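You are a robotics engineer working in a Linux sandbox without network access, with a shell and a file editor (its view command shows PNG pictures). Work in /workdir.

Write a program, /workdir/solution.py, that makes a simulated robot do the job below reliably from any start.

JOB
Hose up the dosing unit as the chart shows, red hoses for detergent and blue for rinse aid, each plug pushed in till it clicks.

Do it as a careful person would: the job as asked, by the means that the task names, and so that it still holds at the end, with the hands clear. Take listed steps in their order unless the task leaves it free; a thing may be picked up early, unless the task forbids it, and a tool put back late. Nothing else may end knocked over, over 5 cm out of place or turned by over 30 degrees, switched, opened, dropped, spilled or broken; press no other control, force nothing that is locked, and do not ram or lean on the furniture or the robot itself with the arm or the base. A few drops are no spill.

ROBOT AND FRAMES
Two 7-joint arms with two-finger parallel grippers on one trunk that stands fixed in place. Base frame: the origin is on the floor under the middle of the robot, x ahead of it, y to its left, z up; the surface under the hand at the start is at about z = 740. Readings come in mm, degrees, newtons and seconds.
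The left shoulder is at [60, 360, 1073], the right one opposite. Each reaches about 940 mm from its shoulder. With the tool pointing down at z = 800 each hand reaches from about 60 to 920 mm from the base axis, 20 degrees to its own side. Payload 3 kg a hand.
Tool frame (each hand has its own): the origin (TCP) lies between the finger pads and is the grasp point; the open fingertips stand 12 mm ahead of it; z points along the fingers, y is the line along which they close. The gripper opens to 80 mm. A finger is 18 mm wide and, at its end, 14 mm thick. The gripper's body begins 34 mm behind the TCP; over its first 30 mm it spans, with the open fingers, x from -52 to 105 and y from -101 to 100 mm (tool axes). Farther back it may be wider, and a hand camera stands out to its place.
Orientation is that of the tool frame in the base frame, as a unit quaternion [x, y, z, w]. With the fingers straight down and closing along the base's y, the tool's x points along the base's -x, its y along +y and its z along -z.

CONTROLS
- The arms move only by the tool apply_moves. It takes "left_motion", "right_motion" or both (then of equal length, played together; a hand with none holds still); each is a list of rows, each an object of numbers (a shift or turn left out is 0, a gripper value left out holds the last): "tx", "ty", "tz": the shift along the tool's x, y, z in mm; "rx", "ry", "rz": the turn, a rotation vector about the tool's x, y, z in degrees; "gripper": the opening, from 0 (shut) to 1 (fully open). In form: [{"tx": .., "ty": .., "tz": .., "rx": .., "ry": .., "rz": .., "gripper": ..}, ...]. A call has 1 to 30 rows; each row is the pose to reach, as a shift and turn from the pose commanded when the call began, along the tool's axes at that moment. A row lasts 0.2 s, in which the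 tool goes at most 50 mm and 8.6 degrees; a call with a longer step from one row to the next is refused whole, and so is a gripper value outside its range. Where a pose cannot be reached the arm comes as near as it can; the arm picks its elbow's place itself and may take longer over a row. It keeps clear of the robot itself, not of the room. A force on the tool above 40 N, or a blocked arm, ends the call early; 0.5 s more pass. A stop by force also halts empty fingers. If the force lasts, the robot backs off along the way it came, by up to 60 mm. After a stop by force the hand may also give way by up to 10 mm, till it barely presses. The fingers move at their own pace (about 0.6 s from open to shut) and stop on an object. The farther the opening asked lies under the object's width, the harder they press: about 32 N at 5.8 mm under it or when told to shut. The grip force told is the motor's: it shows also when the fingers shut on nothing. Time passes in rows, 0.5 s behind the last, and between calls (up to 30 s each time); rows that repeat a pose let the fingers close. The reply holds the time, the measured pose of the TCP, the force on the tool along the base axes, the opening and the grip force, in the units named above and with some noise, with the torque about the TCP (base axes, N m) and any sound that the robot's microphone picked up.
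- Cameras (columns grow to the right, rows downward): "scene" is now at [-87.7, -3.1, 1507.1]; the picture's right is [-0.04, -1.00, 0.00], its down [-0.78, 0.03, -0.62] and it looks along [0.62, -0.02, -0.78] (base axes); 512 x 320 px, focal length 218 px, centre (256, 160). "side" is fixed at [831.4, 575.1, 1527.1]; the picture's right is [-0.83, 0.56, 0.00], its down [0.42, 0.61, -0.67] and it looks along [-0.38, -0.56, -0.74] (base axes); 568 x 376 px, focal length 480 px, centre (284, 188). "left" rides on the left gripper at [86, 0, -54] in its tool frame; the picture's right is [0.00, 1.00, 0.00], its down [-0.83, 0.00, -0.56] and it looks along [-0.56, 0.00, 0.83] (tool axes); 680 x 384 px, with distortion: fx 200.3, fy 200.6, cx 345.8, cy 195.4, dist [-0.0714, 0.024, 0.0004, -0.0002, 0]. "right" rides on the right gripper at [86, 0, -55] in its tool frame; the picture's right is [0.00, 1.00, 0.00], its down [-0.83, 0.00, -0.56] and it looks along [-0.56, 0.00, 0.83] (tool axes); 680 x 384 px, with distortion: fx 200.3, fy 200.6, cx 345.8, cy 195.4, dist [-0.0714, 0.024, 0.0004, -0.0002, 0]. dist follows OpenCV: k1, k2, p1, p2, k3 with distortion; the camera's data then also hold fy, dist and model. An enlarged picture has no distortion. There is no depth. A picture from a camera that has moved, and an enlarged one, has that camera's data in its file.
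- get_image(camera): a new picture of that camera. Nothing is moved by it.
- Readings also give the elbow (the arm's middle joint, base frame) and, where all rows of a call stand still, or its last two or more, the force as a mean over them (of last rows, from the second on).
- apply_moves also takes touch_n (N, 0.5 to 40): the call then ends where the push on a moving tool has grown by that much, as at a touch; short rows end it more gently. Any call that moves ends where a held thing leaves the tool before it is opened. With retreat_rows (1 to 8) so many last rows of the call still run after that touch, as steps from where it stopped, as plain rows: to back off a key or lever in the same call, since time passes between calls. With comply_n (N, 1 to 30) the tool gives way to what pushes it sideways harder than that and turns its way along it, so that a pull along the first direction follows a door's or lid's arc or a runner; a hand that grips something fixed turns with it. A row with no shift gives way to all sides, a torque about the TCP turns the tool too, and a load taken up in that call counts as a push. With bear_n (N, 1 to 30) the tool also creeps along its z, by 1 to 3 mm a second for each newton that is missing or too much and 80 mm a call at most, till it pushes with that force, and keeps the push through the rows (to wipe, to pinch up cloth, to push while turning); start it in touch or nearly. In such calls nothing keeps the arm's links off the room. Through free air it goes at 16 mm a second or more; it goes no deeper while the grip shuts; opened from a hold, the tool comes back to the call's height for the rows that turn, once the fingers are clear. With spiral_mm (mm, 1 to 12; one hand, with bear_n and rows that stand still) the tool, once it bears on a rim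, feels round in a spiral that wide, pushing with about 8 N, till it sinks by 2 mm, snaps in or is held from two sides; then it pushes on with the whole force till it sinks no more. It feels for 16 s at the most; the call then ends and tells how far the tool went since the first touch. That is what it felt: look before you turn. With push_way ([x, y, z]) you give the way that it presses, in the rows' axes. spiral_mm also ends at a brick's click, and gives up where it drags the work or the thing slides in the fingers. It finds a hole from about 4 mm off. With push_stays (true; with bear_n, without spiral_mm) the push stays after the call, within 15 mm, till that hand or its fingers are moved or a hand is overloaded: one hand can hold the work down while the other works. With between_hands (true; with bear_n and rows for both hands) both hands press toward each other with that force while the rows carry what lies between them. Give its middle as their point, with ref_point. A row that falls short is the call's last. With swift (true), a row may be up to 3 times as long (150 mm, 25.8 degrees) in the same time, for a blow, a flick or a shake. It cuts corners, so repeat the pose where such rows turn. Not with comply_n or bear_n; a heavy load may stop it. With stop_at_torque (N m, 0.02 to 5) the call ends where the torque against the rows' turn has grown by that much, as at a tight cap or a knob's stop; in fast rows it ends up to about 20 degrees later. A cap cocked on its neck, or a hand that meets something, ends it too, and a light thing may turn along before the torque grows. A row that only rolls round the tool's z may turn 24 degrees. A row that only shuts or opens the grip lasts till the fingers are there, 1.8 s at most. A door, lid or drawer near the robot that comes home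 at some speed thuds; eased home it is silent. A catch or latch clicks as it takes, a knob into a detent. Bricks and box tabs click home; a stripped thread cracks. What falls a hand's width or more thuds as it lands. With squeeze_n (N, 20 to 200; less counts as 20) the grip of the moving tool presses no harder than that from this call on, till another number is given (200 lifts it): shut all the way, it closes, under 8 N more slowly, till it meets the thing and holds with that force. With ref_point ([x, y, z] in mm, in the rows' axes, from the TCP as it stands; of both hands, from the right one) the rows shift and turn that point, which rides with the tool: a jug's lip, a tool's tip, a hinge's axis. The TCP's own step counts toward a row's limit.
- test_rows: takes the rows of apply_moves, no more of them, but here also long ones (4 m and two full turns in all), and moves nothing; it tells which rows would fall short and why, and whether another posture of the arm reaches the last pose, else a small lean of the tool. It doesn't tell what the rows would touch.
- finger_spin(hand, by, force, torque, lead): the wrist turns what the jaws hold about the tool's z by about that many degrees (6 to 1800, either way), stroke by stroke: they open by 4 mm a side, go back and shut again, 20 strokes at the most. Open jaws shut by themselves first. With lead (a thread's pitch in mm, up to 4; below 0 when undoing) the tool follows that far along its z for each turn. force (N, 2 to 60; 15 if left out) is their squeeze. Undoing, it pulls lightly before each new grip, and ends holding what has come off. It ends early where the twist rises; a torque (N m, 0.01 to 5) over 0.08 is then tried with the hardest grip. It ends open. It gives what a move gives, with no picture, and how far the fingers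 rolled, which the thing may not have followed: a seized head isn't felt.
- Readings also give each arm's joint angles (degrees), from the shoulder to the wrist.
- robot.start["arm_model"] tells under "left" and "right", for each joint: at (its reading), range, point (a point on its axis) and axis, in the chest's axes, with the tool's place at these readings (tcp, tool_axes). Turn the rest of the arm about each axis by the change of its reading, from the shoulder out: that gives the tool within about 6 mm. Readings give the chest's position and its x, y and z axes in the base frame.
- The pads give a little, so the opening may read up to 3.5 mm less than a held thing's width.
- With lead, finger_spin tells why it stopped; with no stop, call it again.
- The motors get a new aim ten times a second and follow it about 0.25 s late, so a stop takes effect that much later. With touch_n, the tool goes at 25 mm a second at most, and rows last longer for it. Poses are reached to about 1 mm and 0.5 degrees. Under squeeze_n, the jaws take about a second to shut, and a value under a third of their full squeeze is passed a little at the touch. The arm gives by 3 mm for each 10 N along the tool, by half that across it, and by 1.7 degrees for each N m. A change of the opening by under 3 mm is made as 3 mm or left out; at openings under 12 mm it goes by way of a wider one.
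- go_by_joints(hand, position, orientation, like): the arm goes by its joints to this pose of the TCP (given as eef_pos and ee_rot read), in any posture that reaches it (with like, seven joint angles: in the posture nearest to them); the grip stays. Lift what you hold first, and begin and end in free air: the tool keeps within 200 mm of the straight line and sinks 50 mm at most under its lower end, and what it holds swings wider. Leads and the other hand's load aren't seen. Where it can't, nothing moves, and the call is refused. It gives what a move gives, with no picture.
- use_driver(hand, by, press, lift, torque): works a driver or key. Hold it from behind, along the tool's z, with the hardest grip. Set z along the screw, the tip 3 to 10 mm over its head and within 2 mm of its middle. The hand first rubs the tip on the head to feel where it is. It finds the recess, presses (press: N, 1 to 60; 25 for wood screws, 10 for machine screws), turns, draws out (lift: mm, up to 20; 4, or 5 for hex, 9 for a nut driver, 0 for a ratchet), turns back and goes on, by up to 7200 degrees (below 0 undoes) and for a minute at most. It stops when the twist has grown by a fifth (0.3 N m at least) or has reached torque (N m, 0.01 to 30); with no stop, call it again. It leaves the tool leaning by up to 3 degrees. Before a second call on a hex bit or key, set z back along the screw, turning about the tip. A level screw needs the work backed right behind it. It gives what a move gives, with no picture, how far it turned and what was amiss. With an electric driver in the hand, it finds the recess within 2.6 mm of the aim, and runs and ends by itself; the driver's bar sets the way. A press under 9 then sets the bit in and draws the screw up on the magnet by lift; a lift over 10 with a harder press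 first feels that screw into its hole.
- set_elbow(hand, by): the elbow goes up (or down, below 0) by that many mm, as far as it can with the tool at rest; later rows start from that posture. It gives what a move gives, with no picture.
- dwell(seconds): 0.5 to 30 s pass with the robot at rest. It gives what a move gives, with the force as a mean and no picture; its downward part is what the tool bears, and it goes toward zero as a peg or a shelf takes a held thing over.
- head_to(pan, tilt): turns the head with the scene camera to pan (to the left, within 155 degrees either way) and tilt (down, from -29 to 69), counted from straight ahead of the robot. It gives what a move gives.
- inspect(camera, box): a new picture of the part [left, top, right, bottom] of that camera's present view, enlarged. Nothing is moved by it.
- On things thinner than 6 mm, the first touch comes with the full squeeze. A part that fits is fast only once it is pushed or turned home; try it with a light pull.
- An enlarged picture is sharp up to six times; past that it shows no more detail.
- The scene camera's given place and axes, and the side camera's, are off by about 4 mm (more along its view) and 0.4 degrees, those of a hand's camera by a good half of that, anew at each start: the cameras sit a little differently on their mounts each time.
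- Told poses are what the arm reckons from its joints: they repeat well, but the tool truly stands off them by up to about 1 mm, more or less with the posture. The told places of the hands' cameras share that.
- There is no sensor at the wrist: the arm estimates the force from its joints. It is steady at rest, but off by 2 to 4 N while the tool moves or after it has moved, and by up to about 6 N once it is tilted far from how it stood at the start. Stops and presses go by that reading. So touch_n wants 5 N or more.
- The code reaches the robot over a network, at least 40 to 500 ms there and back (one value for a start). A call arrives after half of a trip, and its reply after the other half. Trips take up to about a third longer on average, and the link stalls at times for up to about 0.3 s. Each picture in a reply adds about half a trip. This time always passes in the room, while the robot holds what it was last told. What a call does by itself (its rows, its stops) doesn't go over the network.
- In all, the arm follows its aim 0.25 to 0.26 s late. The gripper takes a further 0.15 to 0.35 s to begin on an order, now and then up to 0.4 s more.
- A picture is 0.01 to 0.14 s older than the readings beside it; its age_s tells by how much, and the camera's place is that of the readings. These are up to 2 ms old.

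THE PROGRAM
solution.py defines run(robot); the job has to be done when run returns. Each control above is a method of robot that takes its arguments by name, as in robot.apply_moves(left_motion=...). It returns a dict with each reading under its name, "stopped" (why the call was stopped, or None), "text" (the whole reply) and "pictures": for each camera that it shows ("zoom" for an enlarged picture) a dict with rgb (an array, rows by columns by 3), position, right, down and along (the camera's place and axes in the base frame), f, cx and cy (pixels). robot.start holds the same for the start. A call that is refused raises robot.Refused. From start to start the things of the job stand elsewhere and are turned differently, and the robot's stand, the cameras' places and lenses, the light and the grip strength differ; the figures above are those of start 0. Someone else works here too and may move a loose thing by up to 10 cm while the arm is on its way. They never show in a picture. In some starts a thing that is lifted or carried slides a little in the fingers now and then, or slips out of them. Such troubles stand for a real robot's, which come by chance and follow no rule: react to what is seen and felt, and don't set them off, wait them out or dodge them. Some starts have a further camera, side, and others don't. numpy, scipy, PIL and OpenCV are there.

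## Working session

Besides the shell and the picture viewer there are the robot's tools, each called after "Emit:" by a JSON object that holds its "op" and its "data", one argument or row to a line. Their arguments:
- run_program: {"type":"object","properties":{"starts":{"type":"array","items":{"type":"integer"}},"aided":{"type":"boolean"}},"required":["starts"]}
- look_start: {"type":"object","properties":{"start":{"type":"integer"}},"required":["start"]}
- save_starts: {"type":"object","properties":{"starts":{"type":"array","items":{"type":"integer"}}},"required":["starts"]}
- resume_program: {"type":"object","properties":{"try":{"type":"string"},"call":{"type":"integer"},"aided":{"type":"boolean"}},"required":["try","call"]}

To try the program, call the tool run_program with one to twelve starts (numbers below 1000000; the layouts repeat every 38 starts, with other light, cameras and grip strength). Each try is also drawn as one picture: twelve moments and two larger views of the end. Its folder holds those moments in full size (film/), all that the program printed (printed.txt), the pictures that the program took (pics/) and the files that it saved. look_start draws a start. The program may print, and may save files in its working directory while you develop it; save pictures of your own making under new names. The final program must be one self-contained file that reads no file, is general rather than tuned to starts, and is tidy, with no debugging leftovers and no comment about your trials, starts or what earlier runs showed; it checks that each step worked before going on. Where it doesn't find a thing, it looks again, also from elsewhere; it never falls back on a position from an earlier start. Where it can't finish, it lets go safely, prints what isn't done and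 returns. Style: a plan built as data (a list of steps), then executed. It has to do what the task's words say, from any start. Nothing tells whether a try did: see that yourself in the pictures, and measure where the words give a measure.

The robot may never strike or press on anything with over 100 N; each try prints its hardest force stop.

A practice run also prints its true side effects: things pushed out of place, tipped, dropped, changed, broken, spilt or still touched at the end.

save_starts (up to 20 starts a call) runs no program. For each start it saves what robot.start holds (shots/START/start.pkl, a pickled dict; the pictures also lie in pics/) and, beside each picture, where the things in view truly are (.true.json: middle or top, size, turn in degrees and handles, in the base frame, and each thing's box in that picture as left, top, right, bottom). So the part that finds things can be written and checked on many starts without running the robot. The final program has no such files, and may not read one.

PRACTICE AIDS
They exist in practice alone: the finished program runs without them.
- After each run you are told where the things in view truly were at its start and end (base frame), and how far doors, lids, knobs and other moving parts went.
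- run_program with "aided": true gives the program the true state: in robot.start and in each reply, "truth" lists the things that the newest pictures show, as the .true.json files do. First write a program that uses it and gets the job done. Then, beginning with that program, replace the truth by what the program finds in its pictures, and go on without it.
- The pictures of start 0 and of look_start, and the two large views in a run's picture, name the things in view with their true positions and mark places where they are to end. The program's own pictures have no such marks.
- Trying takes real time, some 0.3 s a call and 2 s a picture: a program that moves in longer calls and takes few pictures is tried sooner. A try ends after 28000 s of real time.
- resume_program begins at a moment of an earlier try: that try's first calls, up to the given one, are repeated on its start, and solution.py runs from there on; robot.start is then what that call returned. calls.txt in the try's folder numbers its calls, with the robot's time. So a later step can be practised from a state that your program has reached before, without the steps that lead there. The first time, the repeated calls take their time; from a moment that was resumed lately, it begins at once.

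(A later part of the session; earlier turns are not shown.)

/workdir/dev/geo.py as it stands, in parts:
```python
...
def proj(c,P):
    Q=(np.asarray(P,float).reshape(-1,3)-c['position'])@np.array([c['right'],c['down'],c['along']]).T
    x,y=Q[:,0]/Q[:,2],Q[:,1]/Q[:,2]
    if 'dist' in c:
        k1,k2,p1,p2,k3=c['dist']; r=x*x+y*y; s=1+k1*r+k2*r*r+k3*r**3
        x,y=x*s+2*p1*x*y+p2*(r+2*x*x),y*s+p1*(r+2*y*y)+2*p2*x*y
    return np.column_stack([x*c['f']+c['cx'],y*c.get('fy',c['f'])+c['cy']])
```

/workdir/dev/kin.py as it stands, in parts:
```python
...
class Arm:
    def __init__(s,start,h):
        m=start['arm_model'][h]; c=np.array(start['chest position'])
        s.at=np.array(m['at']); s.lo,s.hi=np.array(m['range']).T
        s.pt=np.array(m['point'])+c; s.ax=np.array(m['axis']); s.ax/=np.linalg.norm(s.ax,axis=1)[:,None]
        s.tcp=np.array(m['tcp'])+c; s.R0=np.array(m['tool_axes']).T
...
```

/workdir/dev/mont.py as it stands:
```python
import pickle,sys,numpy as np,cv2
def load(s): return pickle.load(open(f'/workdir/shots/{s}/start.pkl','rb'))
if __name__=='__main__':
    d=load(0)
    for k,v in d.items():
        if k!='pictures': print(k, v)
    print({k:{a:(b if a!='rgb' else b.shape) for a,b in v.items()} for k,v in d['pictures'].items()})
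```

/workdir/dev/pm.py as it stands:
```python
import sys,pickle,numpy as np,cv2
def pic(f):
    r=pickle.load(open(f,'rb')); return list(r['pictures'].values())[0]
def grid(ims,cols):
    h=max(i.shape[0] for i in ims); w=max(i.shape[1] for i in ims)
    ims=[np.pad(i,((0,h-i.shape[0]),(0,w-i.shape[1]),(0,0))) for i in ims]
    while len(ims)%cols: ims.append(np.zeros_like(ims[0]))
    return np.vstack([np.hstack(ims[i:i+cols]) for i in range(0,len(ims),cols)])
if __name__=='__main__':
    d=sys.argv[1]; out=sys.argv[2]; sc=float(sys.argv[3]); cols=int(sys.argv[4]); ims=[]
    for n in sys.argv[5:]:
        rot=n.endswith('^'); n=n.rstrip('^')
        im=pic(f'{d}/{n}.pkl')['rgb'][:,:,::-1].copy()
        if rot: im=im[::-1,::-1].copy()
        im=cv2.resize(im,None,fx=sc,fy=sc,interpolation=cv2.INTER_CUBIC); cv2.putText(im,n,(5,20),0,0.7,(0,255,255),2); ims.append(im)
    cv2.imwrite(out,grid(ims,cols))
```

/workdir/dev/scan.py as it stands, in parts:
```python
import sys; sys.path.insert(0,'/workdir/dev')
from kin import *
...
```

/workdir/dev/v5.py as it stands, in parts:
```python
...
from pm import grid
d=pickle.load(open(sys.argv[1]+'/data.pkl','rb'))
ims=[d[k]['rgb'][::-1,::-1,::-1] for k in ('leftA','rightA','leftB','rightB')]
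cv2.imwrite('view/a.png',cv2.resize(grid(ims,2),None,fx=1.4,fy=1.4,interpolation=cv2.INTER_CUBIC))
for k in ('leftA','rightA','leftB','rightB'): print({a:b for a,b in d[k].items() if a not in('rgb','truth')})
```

Emit:
{"op": "run_program", "data": {
  "starts": [0,1,2,3,4,5,6,7,8,9,10,11],
  "aided": true
}}

```text
start 0: the program ran to its end; ended at 1 s after 3 calls; force stops 0; side effects: none; picture: runs/006_start0/film.png
truly, at the start (base frame, mm): red hose middle [409.0, 113.0, 744.0]; red hose plug middle [397.0, 377.0, 748.0], turned -74.0 degrees; red hose plug middle [423.0, -151.0, 748.0], turned -95.0 degrees; blue hose middle [440.0, -25.0, 744.0]; blue hose plug middle [451.0, 239.0, 748.0], turned 14.0 degrees; blue hose plug middle [419.0, -287.0, 748.0], turned 49.0 degrees; red hose middle [525.0, -100.0, 746.0]; red hose plug middle [538.0, 162.0, 749.0], turned 83.0 degrees; red hose plug middle [516.0, -361.0, 748.0], turned -9.0 degrees; blue hose middle [519.0, 47.0, 746.0]; blue hose plug middle [554.0, 307.0, 748.0], turned 157.0 degrees; blue hose plug middle [481.0, -212.0, 748.0], turned 30.0 degrees; blanking plug middle [658.0, -235.0, 798.0], turned 90.0 degrees; stacking post middle [478.0, 480.0, 785.0], turned 90.0 degrees; hose chart middle [846.0, 19.0, 903.0], turned -105.0 degrees; orange marker peg middle [420.0, 509.0, 767.0], turned 90.0 degrees
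truly, at the end (base frame, mm): red hose middle [409.0, 113.0, 744.0]; red hose plug middle [397.0, 377.0, 748.0], turned -74.0 degrees; red hose plug middle [423.0, -151.0, 748.0], turned -95.0 degrees; blue hose middle [440.0, -25.0, 744.0]; blue hose plug middle [451.0, 239.0, 748.0], turned 14.0 degrees; blue hose plug middle [419.0, -287.0, 748.0], turned 49.0 degrees; red hose middle [525.0, -100.0, 746.0]; red hose plug middle [538.0, 162.0, 749.0], turned 83.0 degrees; red hose plug middle [516.0, -361.0, 748.0], turned -9.0 degrees; blue hose middle [519.0, 47.0, 746.0]; blue hose plug middle [554.0, 307.0, 748.0], turned 157.0 degrees; blue hose plug middle [481.0, -212.0, 748.0], turned 30.0 degrees; blanking plug middle [658.0, -235.0, 798.0], turned 90.0 degrees; hose chart middle [846.0, 19.0, 903.0], turned -105.0 degrees; stacking post middle [478.0, 480.0, 785.0], turned 90.0 degrees

start 1: the program ran to its end; ended at 2 s after 3 calls; force stops 0; side effects: none; picture: runs/006_start1/film.png
truly, at the start (base frame, mm): red hose middle [335.0, 150.0, 747.0]; red hose plug middle [286.0, 376.0, 748.0], turned -65.0 degrees; red hose plug middle [293.0, -31.0, 754.0], turned 32.0 degrees; blue hose middle [305.0, -10.0, 745.0]; blue hose plug middle [343.0, 247.0, 748.0], turned 74.0 degrees; blue hose plug middle [317.0, -273.0, 748.0], turned 41.0 degrees; red hose middle [438.0, -160.0, 745.0]; red hose plug middle [446.0, 97.0, 749.0], turned 76.0 degrees; red hose plug middle [458.0, -421.0, 748.0], turned 85.0 degrees; blue hose middle [454.0, -64.0, 752.0]; blue hose plug middle [412.0, 193.0, 748.0], turned -59.0 degrees; blue hose plug middle [530.0, -311.0, 796.0], turned -66.0 degrees; blanking plug middle [558.0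, -285.0, 798.0], turned 90.0 degrees; hose chart middle [755.0, 5.0, 903.0], turned -86.0 degrees; stacking post middle [378.0, 430.0, 785.0], turned 90.0 degrees; cross divider middle [585.0, 517.0, 771.0], turned -90.0 degrees
truly, at the end (base frame, mm): red hose middle [335.0, 150.0, 747.0]; red hose plug middle [286.0, 376.0, 748.0], turned -65.0 degrees; red hose plug middle [293.0, -31.0, 754.0], turned 32.0 degrees; blue hose middle [305.0, -10.0, 745.0]; blue hose plug middle [343.0, 247.0, 748.0], turned 74.0 degrees; blue hose plug middle [317.0, -273.0, 748.0], turned 41.0 degrees; red hose middle [438.0, -160.0, 745.0]; red hose plug middle [446.0, 97.0, 749.0], turned 76.0 degrees; red hose plug middle [458.0, -421.0, 748.0], turned 85.0 degrees; blue hose middle [454.0, -64.0, 752.0]; blue hose plug middle [412.0, 193.0, 748.0], turned -59.0 degrees; blue hose plug middle [530.0, -311.0, 796.0], turned -66.0 degrees; blanking plug middle [558.0, -285.0, 798.0], turned 90.0 degrees; hose chart middle [755.0, 5.0, 903.0], turned -86.0 degrees; stacking post middle [378.0, 430.0, 785.0], turned 90.0 degrees

start 2: the program ran to its end; ended at 2 s after 3 calls; force stops 0; side effects: none; picture: runs/006_start2/film.png
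truly, at the start (base frame, mm): red hose middle [366.0, 19.0, 746.0]; red hose plug middle [406.0, 280.0, 748.0], turned 45.0 degrees; red hose plug middle [329.0, -242.0, 748.0], turned 9.0 degrees; blue hose middle [361.0, -93.0, 745.0]; blue hose plug middle [390.0, 157.0, 751.0], turned -22.0 degrees; blue hose plug middle [336.0, -345.0, 748.0], turned 136.0 degrees; red hose middle [475.0, -117.0, 744.0]; red hose plug middle [497.0, 146.0, 748.0], turned -64.0 degrees; red hose plug middle [452.0, -380.0, 748.0], turned -128.0 degrees; blue hose middle [457.0, -40.0, 744.0]; blue hose plug middle [467.0, 223.0, 748.0], turned -64.0 degrees; blue hose plug middle [448.0, -304.0, 748.0], turned -43.0 degrees; blanking plug middle [608.0, -285.0, 798.0], turned 90.0 degrees; hose chart middle [835.0, 39.0, 903.0], turned -90.0 degrees; stacking post middle [428.0, 430.0, 785.0], turned 90.0 degrees; cross divider middle [635.0, 517.0, 771.0], turned -90.0 degrees
truly, at the end (base frame, mm): red hose middle [366.0, 19.0, 746.0]; red hose plug middle [406.0, 280.0, 748.0], turned 45.0 degrees; red hose plug middle [329.0, -242.0, 748.0], turned 9.0 degrees; blue hose middle [361.0, -93.0, 745.0]; blue hose plug middle [390.0, 157.0, 751.0], turned -22.0 degrees; blue hose plug middle [336.0, -345.0, 748.0], turned 136.0 degrees; red hose middle [475.0, -117.0, 744.0]; red hose plug middle [497.0, 146.0, 748.0], turned -64.0 degrees; red hose plug middle [452.0, -380.0, 748.0], turned -128.0 degrees; blue hose middle [457.0, -40.0, 744.0]; blue hose plug middle [467.0, 223.0, 748.0], turned -64.0 degrees; blue hose plug middle [448.0, -304.0, 748.0], turned -43.0 degrees; blanking plug middle [608.0, -285.0, 798.0], turned 90.0 degrees; hose chart middle [835.0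, 39.0, 903.0], turned -90.0 degrees; stacking post middle [428.0, 430.0, 785.0], turned 90.0 degrees

start 3: the program ran to its end; ended at 2 s after 3 calls; force stops 0; side effects: none; picture: runs/006_start3/film.png
truly, at the start (base frame, mm): red hose middle [296.0, 122.0, 744.0]; red hose plug middle [313.0, 385.0, 748.0], turned -65.0 degrees; red hose plug middle [280.0, -141.0, 748.0], turned -83.0 degrees; blue hose middle [368.0, -53.0, 744.0]; blue hose plug middle [346.0, 209.0, 748.0], turned -57.0 degrees; blue hose plug middle [391.0, -316.0, 748.0], turned -74.0 degrees; red hose middle [432.0, -29.0, 744.0]; red hose plug middle [433.0, 235.0, 748.0], turned -62.0 degrees; red hose plug middle [431.0, -292.0, 748.0], turned -79.0 degrees; blue hose middle [479.0, -44.0, 744.0]; blue hose plug middle [469.0, 219.0, 748.0], turned -60.0 degrees; blue hose plug middle [488.0, -307.0, 748.0], turned -77.0 degrees; blanking plug middle [558.0, -235.0, 798.0], turned 90.0 degrees; hose chart middle [775.0, 84.0, 903.0], turned -79.0 degrees; stacking post middle [378.0, 480.0, 785.0], turned 90.0 degrees; cross divider middle [535.0, 567.0, 771.0], turned -90.0 degrees
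truly, at the end (base frame, mm): red hose middle [296.0, 122.0, 744.0]; red hose plug middle [313.0, 385.0, 748.0], turned -65.0 degrees; red hose plug middle [280.0, -141.0, 748.0], turned -83.0 degrees; blue hose middle [368.0, -53.0, 744.0]; blue hose plug middle [346.0, 209.0, 748.0], turned -57.0 degrees; blue hose plug middle [391.0, -316.0, 748.0], turned -74.0 degrees; red hose middle [432.0, -29.0, 744.0]; red hose plug middle [433.0, 235.0, 748.0], turned -62.0 degrees; red hose plug middle [431.0, -292.0, 748.0], turned -79.0 degrees; blue hose middle [479.0, -44.0, 744.0]; blue hose plug middle [469.0, 219.0, 748.0], turned -60.0 degrees; blue hose plug middle [488.0, -307.0, 748.0], turned -77.0 degrees; blanking plug middle [558.0, -235.0, 798.0], turned 90.0 degrees; hose chart middle [775.0, 84.0, 903.0], turned -79.0 degrees; stacking post middle [378.0, 480.0, 785.0], turned 90.0 degrees

start 4: the program ran to its end; ended at 2 s after 3 calls; force stops 0; side effects: none; picture: runs/006_start4/film.png
truly, at the start (base frame, mm): red hose middle [491.0, -19.0, 745.0]; red hose plug middle [538.0, 240.0, 748.0], turned 19.0 degrees; red hose plug middle [425.0, -273.0, 749.0], turned 71.0 degrees; blue hose middle [438.0, -98.0, 744.0]; blue hose plug middle [423.0, 162.0, 748.0], turned 6.0 degrees; blue hose plug middle [464.0, -357.0, 748.0], turned 103.0 degrees; red hose middle [563.0, -189.0, 744.0]; red hose plug middle [582.0, 74.0, 748.0], turned -66.0 degrees; red hose plug middle [544.0, -452.0, 748.0], turned -83.0 degrees; blue hose middle [502.0, -85.0, 746.0]; blue hose plug middle [487.0, 178.0, 748.0], turned 81.0 degrees; blue hose plug middle [508.0, -349.0, 748.0], turned 15.0 degrees; blanking plug middle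 [658.0, -335.0, 798.0], turned 90.0 degrees; stacking post middle [478.0, 380.0, 785.0], turned 90.0 degrees; hose chart middle [860.0, -17.0, 903.0], turned -107.0 degrees; stacking post middle [478.0, 438.0, 785.0], turned 90.0 degrees
truly, at the end (base frame, mm): red hose middle [491.0, -19.0, 745.0]; red hose plug middle [538.0, 240.0, 748.0], turned 19.0 degrees; red hose plug middle [425.0, -273.0, 749.0], turned 71.0 degrees; blue hose middle [438.0, -98.0, 744.0]; blue hose plug middle [423.0, 162.0, 748.0], turned 6.0 degrees; blue hose plug middle [464.0, -357.0, 748.0], turned 103.0 degrees; red hose middle [563.0, -189.0, 744.0]; red hose plug middle [582.0, 74.0, 748.0], turned -66.0 degrees; red hose plug middle [544.0, -452.0, 748.0], turned -83.0 degrees; blue hose middle [502.0, -85.0, 746.0]; blue hose plug middle [487.0, 178.0, 748.0], turned 81.0 degrees; blue hose plug middle [508.0, -349.0, 748.0], turned 15.0 degrees; blanking plug middle [658.0, -335.0, 798.0], turned 90.0 degrees; hose chart middle [860.0, -17.0, 903.0], turned -107.0 degrees; stacking post middle [478.0, 380.0, 785.0], turned 90.0 degrees

start 5: the program ran to its end; ended at 4 s after 3 calls; force stops 0; side effects: none; picture: runs/006_start5/film.png
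truly, at the start (base frame, mm): red hose middle [306.0, -48.0, 746.0]; red hose plug middle [297.0, 191.0, 748.0], turned -157.0 degrees; red hose plug middle [398.0, -289.0, 748.0], turned 25.0 degrees; blue hose middle [328.0, 9.0, 744.0]; blue hose plug middle [326.0, 271.0, 748.0], turned 5.0 degrees; blue hose plug middle [336.0, -255.0, 748.0], turned 65.0 degrees; red hose middle [492.0, -108.0, 744.0]; red hose plug middle [491.0, 156.0, 748.0], turned -34.0 degrees; red hose plug middle [489.0, -371.0, 748.0], turned -56.0 degrees; blue hose middle [467.0, -3.0, 744.0]; blue hose plug middle [482.0, 260.0, 748.0], turned -82.0 degrees; blue hose plug middle [462.0, -267.0, 748.0], turned -86.0 degrees; blanking plug middle [558.0, -235.0, 798.0], turned 90.0 degrees; stacking post middle [378.0, 480.0, 785.0], turned 90.0 degrees; hose chart middle [775.0, -14.0, 903.0], turned -102.0 degrees; cross divider middle [585.0, 567.0, 771.0], turned -90.0 degrees
truly, at the end (base frame, mm): red hose middle [306.0, -48.0, 746.0]; red hose plug middle [297.0, 191.0, 748.0], turned -157.0 degrees; red hose plug middle [398.0, -289.0, 748.0], turned 25.0 degrees; blue hose middle [328.0, 9.0, 744.0]; blue hose plug middle [326.0, 271.0, 748.0], turned 5.0 degrees; blue hose plug middle [336.0, -255.0, 748.0], turned 65.0 degrees; red hose middle [492.0, -108.0, 744.0]; red hose plug middle [491.0, 156.0, 748.0], turned -34.0 degrees; red hose plug middle [489.0, -371.0, 748.0], turned -56.0 degrees; blue hose middle [467.0, -3.0, 744.0]; blue hose plug middle [482.0, 260.0, 748.0], turned -82.0 degrees; blue hose plug middle [462.0, -267.0, 748.0], turned -86.0 degrees; blanking plug middle [558.0, -235.0, 798.0], turned 90.0 degrees; stacking post middle [378.0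, 480.0, 785.0], turned 90.0 degrees; hose chart middle [775.0, -14.0, 903.0], turned -102.0 degrees

start 6: the program ran to its end; ended at 2 s after 3 calls; force stops 0; side effects: none; picture: runs/006_start6/film.png
truly, at the start (base frame, mm): red hose middle [342.0, 44.0, 744.0]; red hose plug middle [328.0, 308.0, 748.0], turned -31.0 degrees; red hose plug middle [361.0, -218.0, 748.0], turned -48.0 degrees; blue hose middle [381.0, -88.0, 744.0]; blue hose plug middle [393.0, 176.0, 748.0], turned -91.0 degrees; blue hose plug middle [356.0, -350.0, 748.0], turned -103.0 degrees; red hose middle [444.0, -132.0, 746.0]; red hose plug middle [515.0, 121.0, 748.0], turned 36.0 degrees; red hose plug middle [415.0, -392.0, 748.0], turned 18.0 degrees; blue hose middle [482.0, -63.0, 744.0]; blue hose plug middle [507.0, 199.0, 748.0], turned -83.0 degrees; blue hose plug middle [475.0, -326.0, 748.0], turned -75.0 degrees; blanking plug middle [608.0, -285.0, 798.0], turned 90.0 degrees; hose chart middle [812.0, 81.0, 903.0], turned -95.0 degrees; stacking post middle [428.0, 430.0, 785.0], turned 90.0 degrees
truly, at the end (base frame, mm): red hose middle [342.0, 44.0, 744.0]; red hose plug middle [328.0, 308.0, 748.0], turned -31.0 degrees; red hose plug middle [361.0, -218.0, 748.0], turned -48.0 degrees; blue hose middle [381.0, -88.0, 744.0]; blue hose plug middle [393.0, 176.0, 748.0], turned -91.0 degrees; blue hose plug middle [356.0, -350.0, 748.0], turned -103.0 degrees; red hose middle [444.0, -132.0, 746.0]; red hose plug middle [515.0, 121.0, 748.0], turned 36.0 degrees; red hose plug middle [415.0, -392.0, 748.0], turned 18.0 degrees; blue hose middle [482.0, -63.0, 744.0]; blue hose plug middle [507.0, 199.0, 748.0], turned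 -83.0 degrees; blue hose plug middle [475.0, -326.0, 748.0], turned -75.0 degrees; blanking plug middle [608.0, -285.0, 798.0], turned 90.0 degrees; hose chart middle [812.0, 81.0, 903.0], turned -95.0 degrees; stacking post middle [428.0, 430.0, 785.0], turned 90.0 degrees

start 7: the program ran to its end; ended at 3 s after 3 calls; force stops 0; side effects: none; picture: runs/006_start7/film.png
truly, at the start (base frame, mm): red hose middle [305.0, 51.0, 744.0]; red hose plug middle [304.0, 314.0, 748.0], turned -62.0 degrees; red hose plug middle [306.0, -213.0, 748.0], turned -79.0 degrees; blue hose middle [353.0, -58.0, 744.0]; blue hose plug middle [331.0, 204.0, 748.0], turned -57.0 degrees; blue hose plug middle [375.0, -321.0, 748.0], turned -74.0 degrees; red hose middle [477.0, -148.0, 744.0]; red hose plug middle [453.0, 115.0, 748.0], turned -56.0 degrees; red hose plug middle [500.0, -410.0, 748.0], turned -74.0 degrees; blue hose middle [434.0, 25.0, 744.0]; blue hose plug middle [473.0, 285.0, 748.0], turned -92.0 degrees; blue hose plug middle [394.0, -236.0, 748.0], turned -100.0 degrees; hose chart middle [774.0, 76.0, 903.0], turned -86.0 degrees; blanking plug middle [558.0, -285.0, 798.0], turned 90.0 degrees; stacking post middle [378.0, 430.0, 785.0], turned 90.0 degrees; cross divider middle [585.0, 517.0, 771.0], turned -90.0 degrees
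truly, at the end (base frame, mm): red hose middle [305.0, 51.0, 744.0]; red hose plug middle [304.0, 314.0, 748.0], turned -62.0 degrees; red hose plug middle [306.0, -213.0, 748.0], turned -79.0 degrees; blue hose middle [353.0, -58.0, 744.0]; blue hose plug middle [331.0, 204.0, 748.0], turned -57.0 degrees; blue hose plug middle [375.0, -321.0, 748.0], turned -74.0 degrees; red hose middle [477.0, -148.0, 744.0]; red hose plug middle [453.0, 115.0, 748.0], turned -56.0 degrees; red hose plug middle [500.0, -410.0, 748.0], turned -74.0 degrees; blue hose middle [434.0, 25.0, 744.0]; blue hose plug middle [473.0, 285.0, 748.0], turned -92.0 degrees; blue hose plug middle [394.0, -236.0, 748.0], turned -100.0 degrees; blanking plug middle [558.0, -285.0, 798.0], turned 90.0 degrees; hose chart middle [774.0, 76.0, 903.0], turned -86.0 degrees; stacking post middle [378.0, 430.0, 785.0], turned 90.0 degrees

start 8: the program ran to its end; ended at 1 s after 3 calls; force stops 0; side effects: none; picture: runs/006_start8/film.png
truly, at the start (base frame, mm): red hose middle [400.0, -29.0, 744.0]; red hose plug middle [407.0, 234.0, 748.0], turned -63.0 degrees; red hose plug middle [393.0, -293.0, 748.0], turned -81.0 degrees; blue hose middle [458.0, -178.0, 744.0]; blue hose plug middle [443.0, 85.0, 748.0], turned -59.0 degrees; blue hose plug middle [472.0, -441.0, 748.0], turned -76.0 degrees; red hose middle [586.0, -186.0, 744.0]; red hose plug middle [568.0, 77.0, 748.0], turned -80.0 degrees; red hose plug middle [613.0, -449.0, 748.0], turned -75.0 degrees; blue hose middle [559.0, -98.0, 744.0]; blue hose plug middle [557.0, 166.0, 748.0], turned -59.0 degrees; blue hose plug middle [561.0, -361.0, 748.0], turned -71.0 degrees; blanking plug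 middle [658.0, -285.0, 798.0], turned 90.0 degrees; hose chart middle [833.0, -110.0, 903.0], turned -82.0 degrees; stacking post middle [478.0, 430.0, 785.0], turned 90.0 degrees; stacking post middle [478.0, 488.0, 785.0], turned 90.0 degrees
truly, at the end (base frame, mm): red hose middle [400.0, -29.0, 744.0]; red hose plug middle [407.0, 234.0, 748.0], turned -63.0 degrees; red hose plug middle [393.0, -293.0, 748.0], turned -81.0 degrees; blue hose middle [458.0, -178.0, 744.0]; blue hose plug middle [443.0, 85.0, 748.0], turned -59.0 degrees; blue hose plug middle [472.0, -441.0, 748.0], turned -76.0 degrees; red hose middle [586.0, -186.0, 744.0]; red hose plug middle [568.0, 77.0, 748.0], turned -80.0 degrees; red hose plug middle [613.0, -449.0, 748.0], turned -75.0 degrees; blue hose middle [559.0, -98.0, 744.0]; blue hose plug middle [557.0, 166.0, 748.0], turned -59.0 degrees; blue hose plug middle [561.0, -361.0, 748.0], turned -71.0 degrees; blanking plug middle [658.0, -285.0, 798.0], turned 90.0 degrees; hose chart middle [833.0, -110.0, 903.0], turned -82.0 degrees; stacking post middle [478.0, 430.0, 785.0], turned 90.0 degrees

start 9: the program ran to its end; ended at 2 s after 3 calls; force stops 0; side effects: none; picture: runs/006_start9/film.png
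truly, at the start (base frame, mm): red hose middle [279.0, 40.0, 744.0]; red hose plug middle [283.0, 304.0, 748.0], turned -63.0 degrees; red hose plug middle [276.0, -223.0, 748.0], turned -80.0 degrees; blue hose middle [349.0, -46.0, 744.0]; blue hose plug middle [338.0, 218.0, 748.0], turned -87.0 degrees; blue hose plug middle [374.0, -310.0, 748.0], turned -79.0 degrees; red hose middle [471.0, -83.0, 744.0]; red hose plug middle [458.0, 180.0, 748.0], turned -59.0 degrees; red hose plug middle [484.0, -346.0, 748.0], turned -76.0 degrees; blue hose middle [403.0, 137.0, 744.0]; blue hose plug middle [420.0, 399.0, 748.0], turned -1.0 degrees; blue hose plug middle [386.0, -126.0, 748.0], turned 16.0 degrees; blanking plug middle [558.0, -235.0, 798.0], turned 90.0 degrees; hose chart middle [718.0, 12.0, 903.0], turned -100.0 degrees; stacking post middle [378.0, 480.0, 785.0], turned 90.0 degrees
truly, at the end (base frame, mm): red hose middle [279.0, 40.0, 744.0]; red hose plug middle [283.0, 304.0, 748.0], turned -63.0 degrees; red hose plug middle [276.0, -223.0, 748.0], turned -80.0 degrees; blue hose middle [349.0, -46.0, 744.0]; blue hose plug middle [338.0, 218.0, 748.0], turned -87.0 degrees; blue hose plug middle [374.0, -310.0, 748.0], turned -79.0 degrees; red hose middle [471.0, -83.0, 744.0]; red hose plug middle [458.0, 180.0, 748.0], turned -59.0 degrees; red hose plug middle [484.0, -346.0, 748.0], turned -76.0 degrees; blue hose middle [403.0, 137.0, 744.0]; blue hose plug middle [420.0, 399.0, 748.0], turned -1.0 degrees; blue hose plug middle [386.0, -126.0, 748.0], turned 16.0 degrees; blanking plug middle [558.0, -235.0, 798.0], turned 90.0 degrees; hose chart middle [718.0, 12.0, 903.0], turned -100.0 degrees; stacking post middle [378.0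, 480.0, 785.0], turned 90.0 degrees

start 10: the program ran to its end; ended at 4 s after 3 calls; force stops 0; side effects: none; picture: runs/006_start10/film.png
truly, at the start (base frame, mm): red hose middle [312.0, 108.0, 744.0]; red hose plug middle [343.0, 370.0, 748.0], turned -82.0 degrees; red hose plug middle [291.0, -155.0, 748.0], turned -89.0 degrees; blue hose middle [332.0, 34.0, 744.0]; blue hose plug middle [350.0, 297.0, 748.0], turned -79.0 degrees; blue hose plug middle [304.0, -228.0, 748.0], turned -93.0 degrees; red hose middle [458.0, 32.0, 746.0]; red hose plug middle [477.0, 294.0, 748.0], turned -96.0 degrees; red hose plug middle [449.0, -231.0, 748.0], turned -96.0 degrees; blue hose middle [443.0, 105.0, 744.0]; blue hose plug middle [413.0, 356.0, 748.0], turned -100.0 degrees; blue hose plug middle [491.0, -146.0, 748.0], turned 115.0 degrees; blanking plug middle [558.0, -235.0, 798.0], turned 90.0 degrees; hose chart middle [784.0, -38.0, 903.0], turned -92.0 degrees
truly, at the end (base frame, mm): red hose middle [312.0, 108.0, 744.0]; red hose plug middle [343.0, 370.0, 748.0], turned -82.0 degrees; red hose plug middle [291.0, -155.0, 748.0], turned -89.0 degrees; blue hose middle [332.0, 34.0, 744.0]; blue hose plug middle [350.0, 297.0, 748.0], turned -79.0 degrees; blue hose plug middle [304.0, -228.0, 748.0], turned -93.0 degrees; red hose middle [458.0, 32.0, 746.0]; red hose plug middle [477.0, 294.0, 748.0], turned -96.0 degrees; red hose plug middle [449.0, -231.0, 748.0], turned -96.0 degrees; blue hose middle [443.0, 105.0, 744.0]; blue hose plug middle [413.0, 356.0, 748.0], turned -100.0 degrees; blue hose plug middle [491.0, -146.0, 748.0], turned 115.0 degrees; blanking plug middle [558.0, -235.0, 798.0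], turned 90.0 degrees; stacking post middle [378.0, 480.0, 785.0], turned 90.0 degrees; hose chart middle [784.0, -38.0, 903.0], turned -92.0 degrees

start 11: the program ran to its end; ended at 2 s after 3 calls; force stops 0; side effects: none; picture: runs/006_start11/film.png
truly, at the start (base frame, mm): red hose middle [343.0, 63.0, 744.0]; red hose plug middle [341.0, 326.0, 748.0], turned -89.0 degrees; red hose plug middle [364.0, -200.0, 748.0], turned -79.0 degrees; blue hose middle [317.0, -96.0, 745.0]; blue hose plug middle [318.0, 169.0, 751.0], turned -175.0 degrees; blue hose plug middle [302.0, -360.0, 748.0], turned -40.0 degrees; red hose middle [435.0, -71.0, 744.0]; red hose plug middle [452.0, 190.0, 748.0], turned -39.0 degrees; red hose plug middle [422.0, -333.0, 748.0], turned -84.0 degrees; blue hose middle [483.0, 61.0, 744.0]; blue hose plug middle [475.0, 326.0, 748.0], turned -82.0 degrees; blue hose plug middle [488.0, -204.0, 748.0], turned -84.0 degrees; blanking plug middle [558.0, -285.0, 798.0], turned 90.0 degrees; hose chart middle [726.0, -123.0, 903.0], turned -104.0 degrees; cross divider middle [585.0, 517.0, 771.0], turned -90.0 degrees; stacking post middle [378.0, 430.0, 785.0], turned 90.0 degrees
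truly, at the end (base frame, mm): red hose middle [343.0, 63.0, 744.0]; red hose plug middle [341.0, 326.0, 748.0], turned -89.0 degrees; red hose plug middle [364.0, -200.0, 748.0], turned -79.0 degrees; blue hose middle [317.0, -96.0, 745.0]; blue hose plug middle [318.0, 169.0, 751.0], turned -175.0 degrees; blue hose plug middle [302.0, -360.0, 748.0], turned -40.0 degrees; red hose middle [435.0, -71.0, 744.0]; red hose plug middle [452.0, 190.0, 748.0], turned -39.0 degrees; red hose plug middle [422.0, -333.0, 748.0], turned -84.0 degrees; blue hose middle [483.0, 61.0, 744.0]; blue hose plug middle [475.0, 326.0, 748.0], turned -82.0 degrees; blue hose plug middle [488.0, -204.0, 748.0], turned -84.0 degrees; blanking plug middle [558.0, -285.0, 798.0], turned 90.0 degrees; hose chart middle [726.0, -123.0, 903.0], turned -104.0 degrees; stacking post middle [378.0, 430.0, 785.0], turned 90.0 degrees
```

```bash
cd /workdir; cat > dev/ortho.py <<'E'
import sys,pickle,cv2,numpy as np; sys.path.insert(0,'/workdir/dev')
from pm import grid; from geo import *
def ortho(d,z=744,res=1.0,xr=(-345,60),yr=(-230,720)):
    bx,by=d['blank'][:2]
    xs=bx+np.arange(xr[1],xr[0],-res); ys=by+np.arange(yr[1],yr[0],-res)
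    P=np.stack([*np.meshgrid(xs,ys,indexing='ij'),np.full((len(xs),len(ys)),z)],-1).reshape(-1,3)
    out=np.zeros((len(xs),len(ys),3),np.uint8); mid=(d['leftA']['position'][1]+d['rightA']['position'][1])/2
    for k,m in (('leftA',ys>=mid),('rightA',ys<mid)):
        uv=proj(d[k],P).reshape(len(xs),len(ys),2).astype(np.float32)
        out[:,m]=cv2.remap(d[k]['rgb'],uv[...,0],uv[...,1],cv2.INTER_CUBIC)[:,m]
    return out
if __name__=='__main__':
    ims=[]
    for r in sys.argv[1:]:
        im=ortho(pickle.load(open(r+'/data.pkl','rb')))[:,:,::-1].copy(); cv2.putText(im,r.split('start')[1],(5,25),0,1,(0,255,255),2); ims.append(im)
    cv2.imwrite('view/a.png',grid(ims,2))
E
python3 dev/ortho.py runs/006_start{0,1,2,3,4,5}; cp view/a.png view/b.png;  python3 dev/ortho.py runs/006_start{6,7,8,9,10,11}
```

```text
(no output)
```

View /workdir/view/b.png

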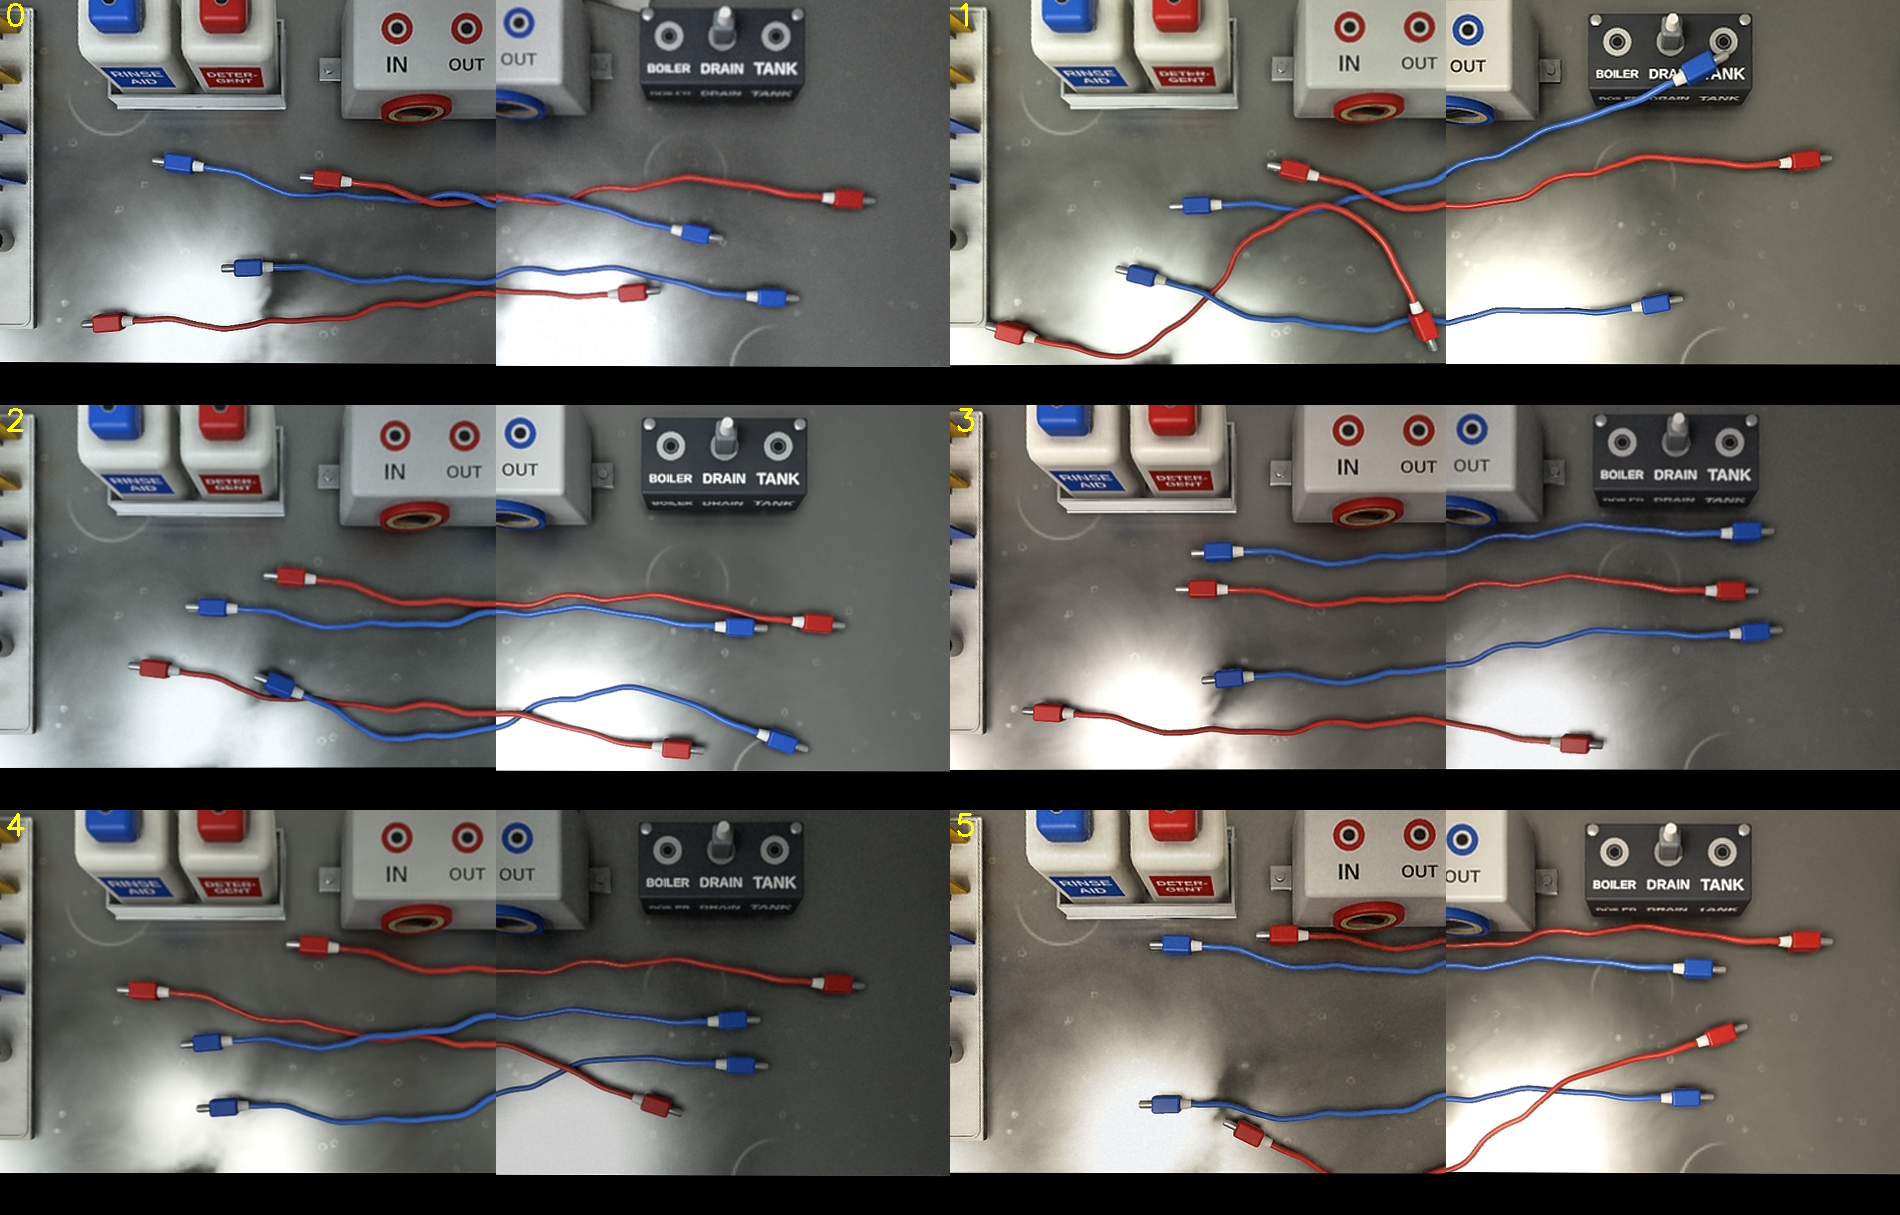

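View /workdir/view/a.png

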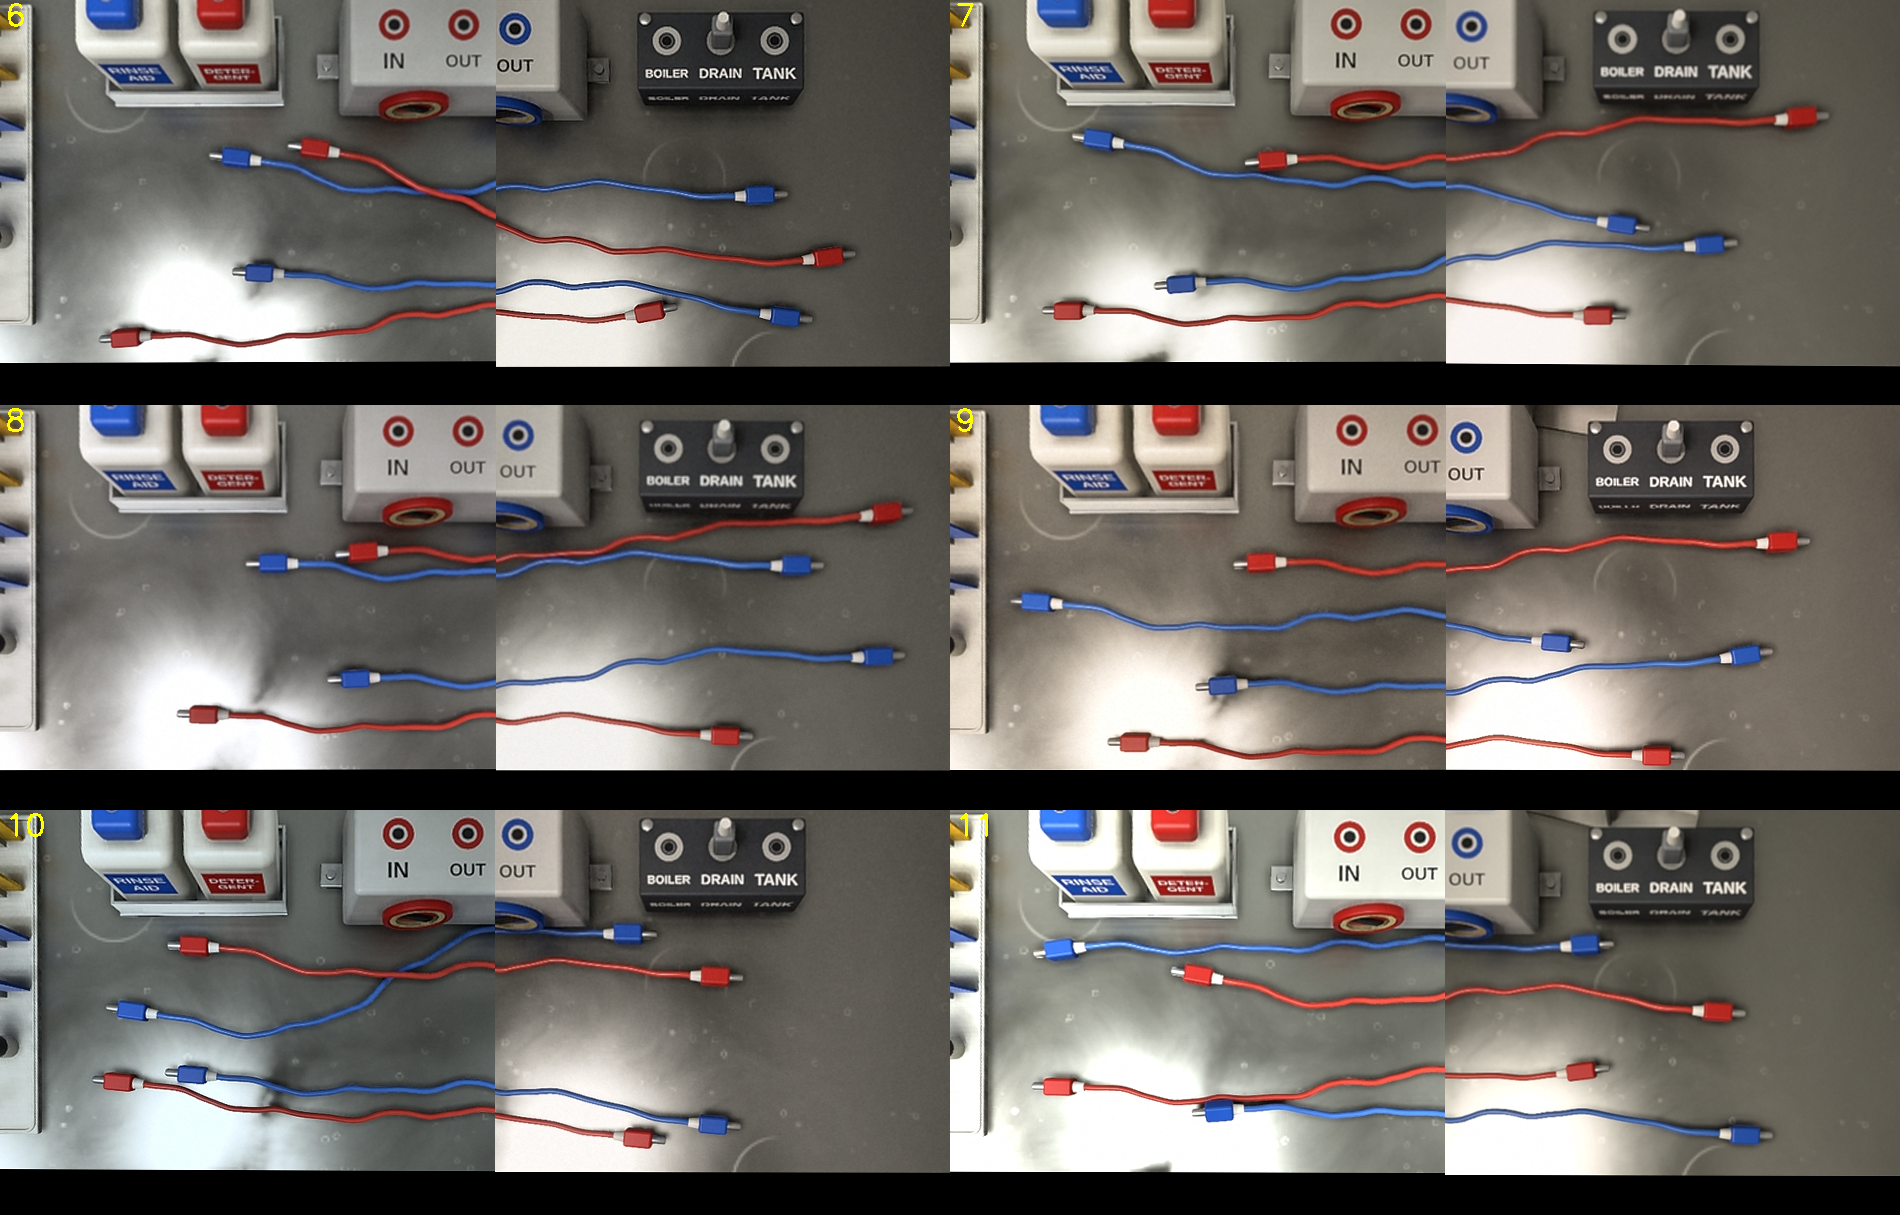

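```bash
cd /workdir; python3 - <<'E'
import sys; sys.path.insert(0,'dev')
from kin import *
np.set_printoptions(precision=2,suppress=True,linewidth=200)
st=load(3)
for h in ('left','right'):
    a=Arm(st,h); print(h,a.at,a.lo,a.hi); print(a.pt); print(a.ax); print(a.tcp)
import json
T=json.load(open('shots/3/pics/000_scene.true.json'))['things']
for t in T[:3]: print(t)
E
```

```text
left [ 10.87  -2.12   6.38 126.72   0.3   55.39  17.11] [-164.  -99. -164.    6. -164.  -33. -209.] [164.  99. 164. 174. 164. 179. 119.]
[[  60.2  359.9 1073.2]
 [  60.2  359.9 1073.2]
 [  48.7  362.1 1389. ]
 [ 127.4  337.7 1392. ]
 [ 474.2  230.6 1241.8]
 [ 474.2  230.6 1241.8]
 [ 558.3  204.8 1134.8]]
[[ 0.    0.   -1.  ]
 [ 0.19  0.98  0.  ]
 [ 0.04 -0.01 -1.  ]
 [ 0.3   0.96  0.  ]
 [-0.79  0.24  0.57]
 [ 0.29  0.96 -0.  ]
 [ 0.    0.    1.  ]]
[ 558.3  204.8 1034.8]
right [ 12.05   6.35   5.04 112.58  -0.63  61.1   17.4 ] [-164.  -99. -164.    6. -164.  -33. -209.] [164.  99. 164. 174. 164. 179. 119.]
[[  60.2 -360.1 1073.2]
 [  60.2 -360.1 1073.2]
 [  94.4 -352.8 1387.3]
 [ 172.8 -328.7 1378.2]
 [ 531.9 -217.3 1264.8]
 [ 531.9 -217.3 1264.8]
 [ 615.9 -191.  1157.8]]
[[ 0.    0.    1.  ]
 [-0.21  0.98  0.  ]
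 [ 0.11  0.02  0.99]
 [-0.29  0.96  0.01]
 [ 0.84  0.26 -0.48]
 [-0.3   0.95  0.  ]
 [-0.    0.   -1.  ]]
[ 615.9 -191.  1057.8]
{'name': 'red hose', 'centre': [296.0, 122.0, 744.0], 'corners': [[282.0, -118.0, 748.0], [282.0, -118.0, 748.0], [311.0, 362.0, 748.0], [311.0, 362.0, 748.0]], 'top_z': 749.0, 'box': [180, 176, 297, 195]}
{'name': 'red hose plug', 'centre': [313.0, 385.0, 748.0], 'size': [17.0, 17.0, 51.0], 'yaw': -65.0, 'tilt': 90, 'foot_top_z': [740.0, 757.0], 'box': [169, 173, 181, 179]}
{'name': 'red hose plug', 'centre': [280.0, -141.0, 748.0], 'size': [17.0, 17.0, 51.0], 'yaw': -83.0, 'tilt': 90, 'foot_top_z': [740.0, 757.0], 'box': [297, 193, 310, 199]}
```

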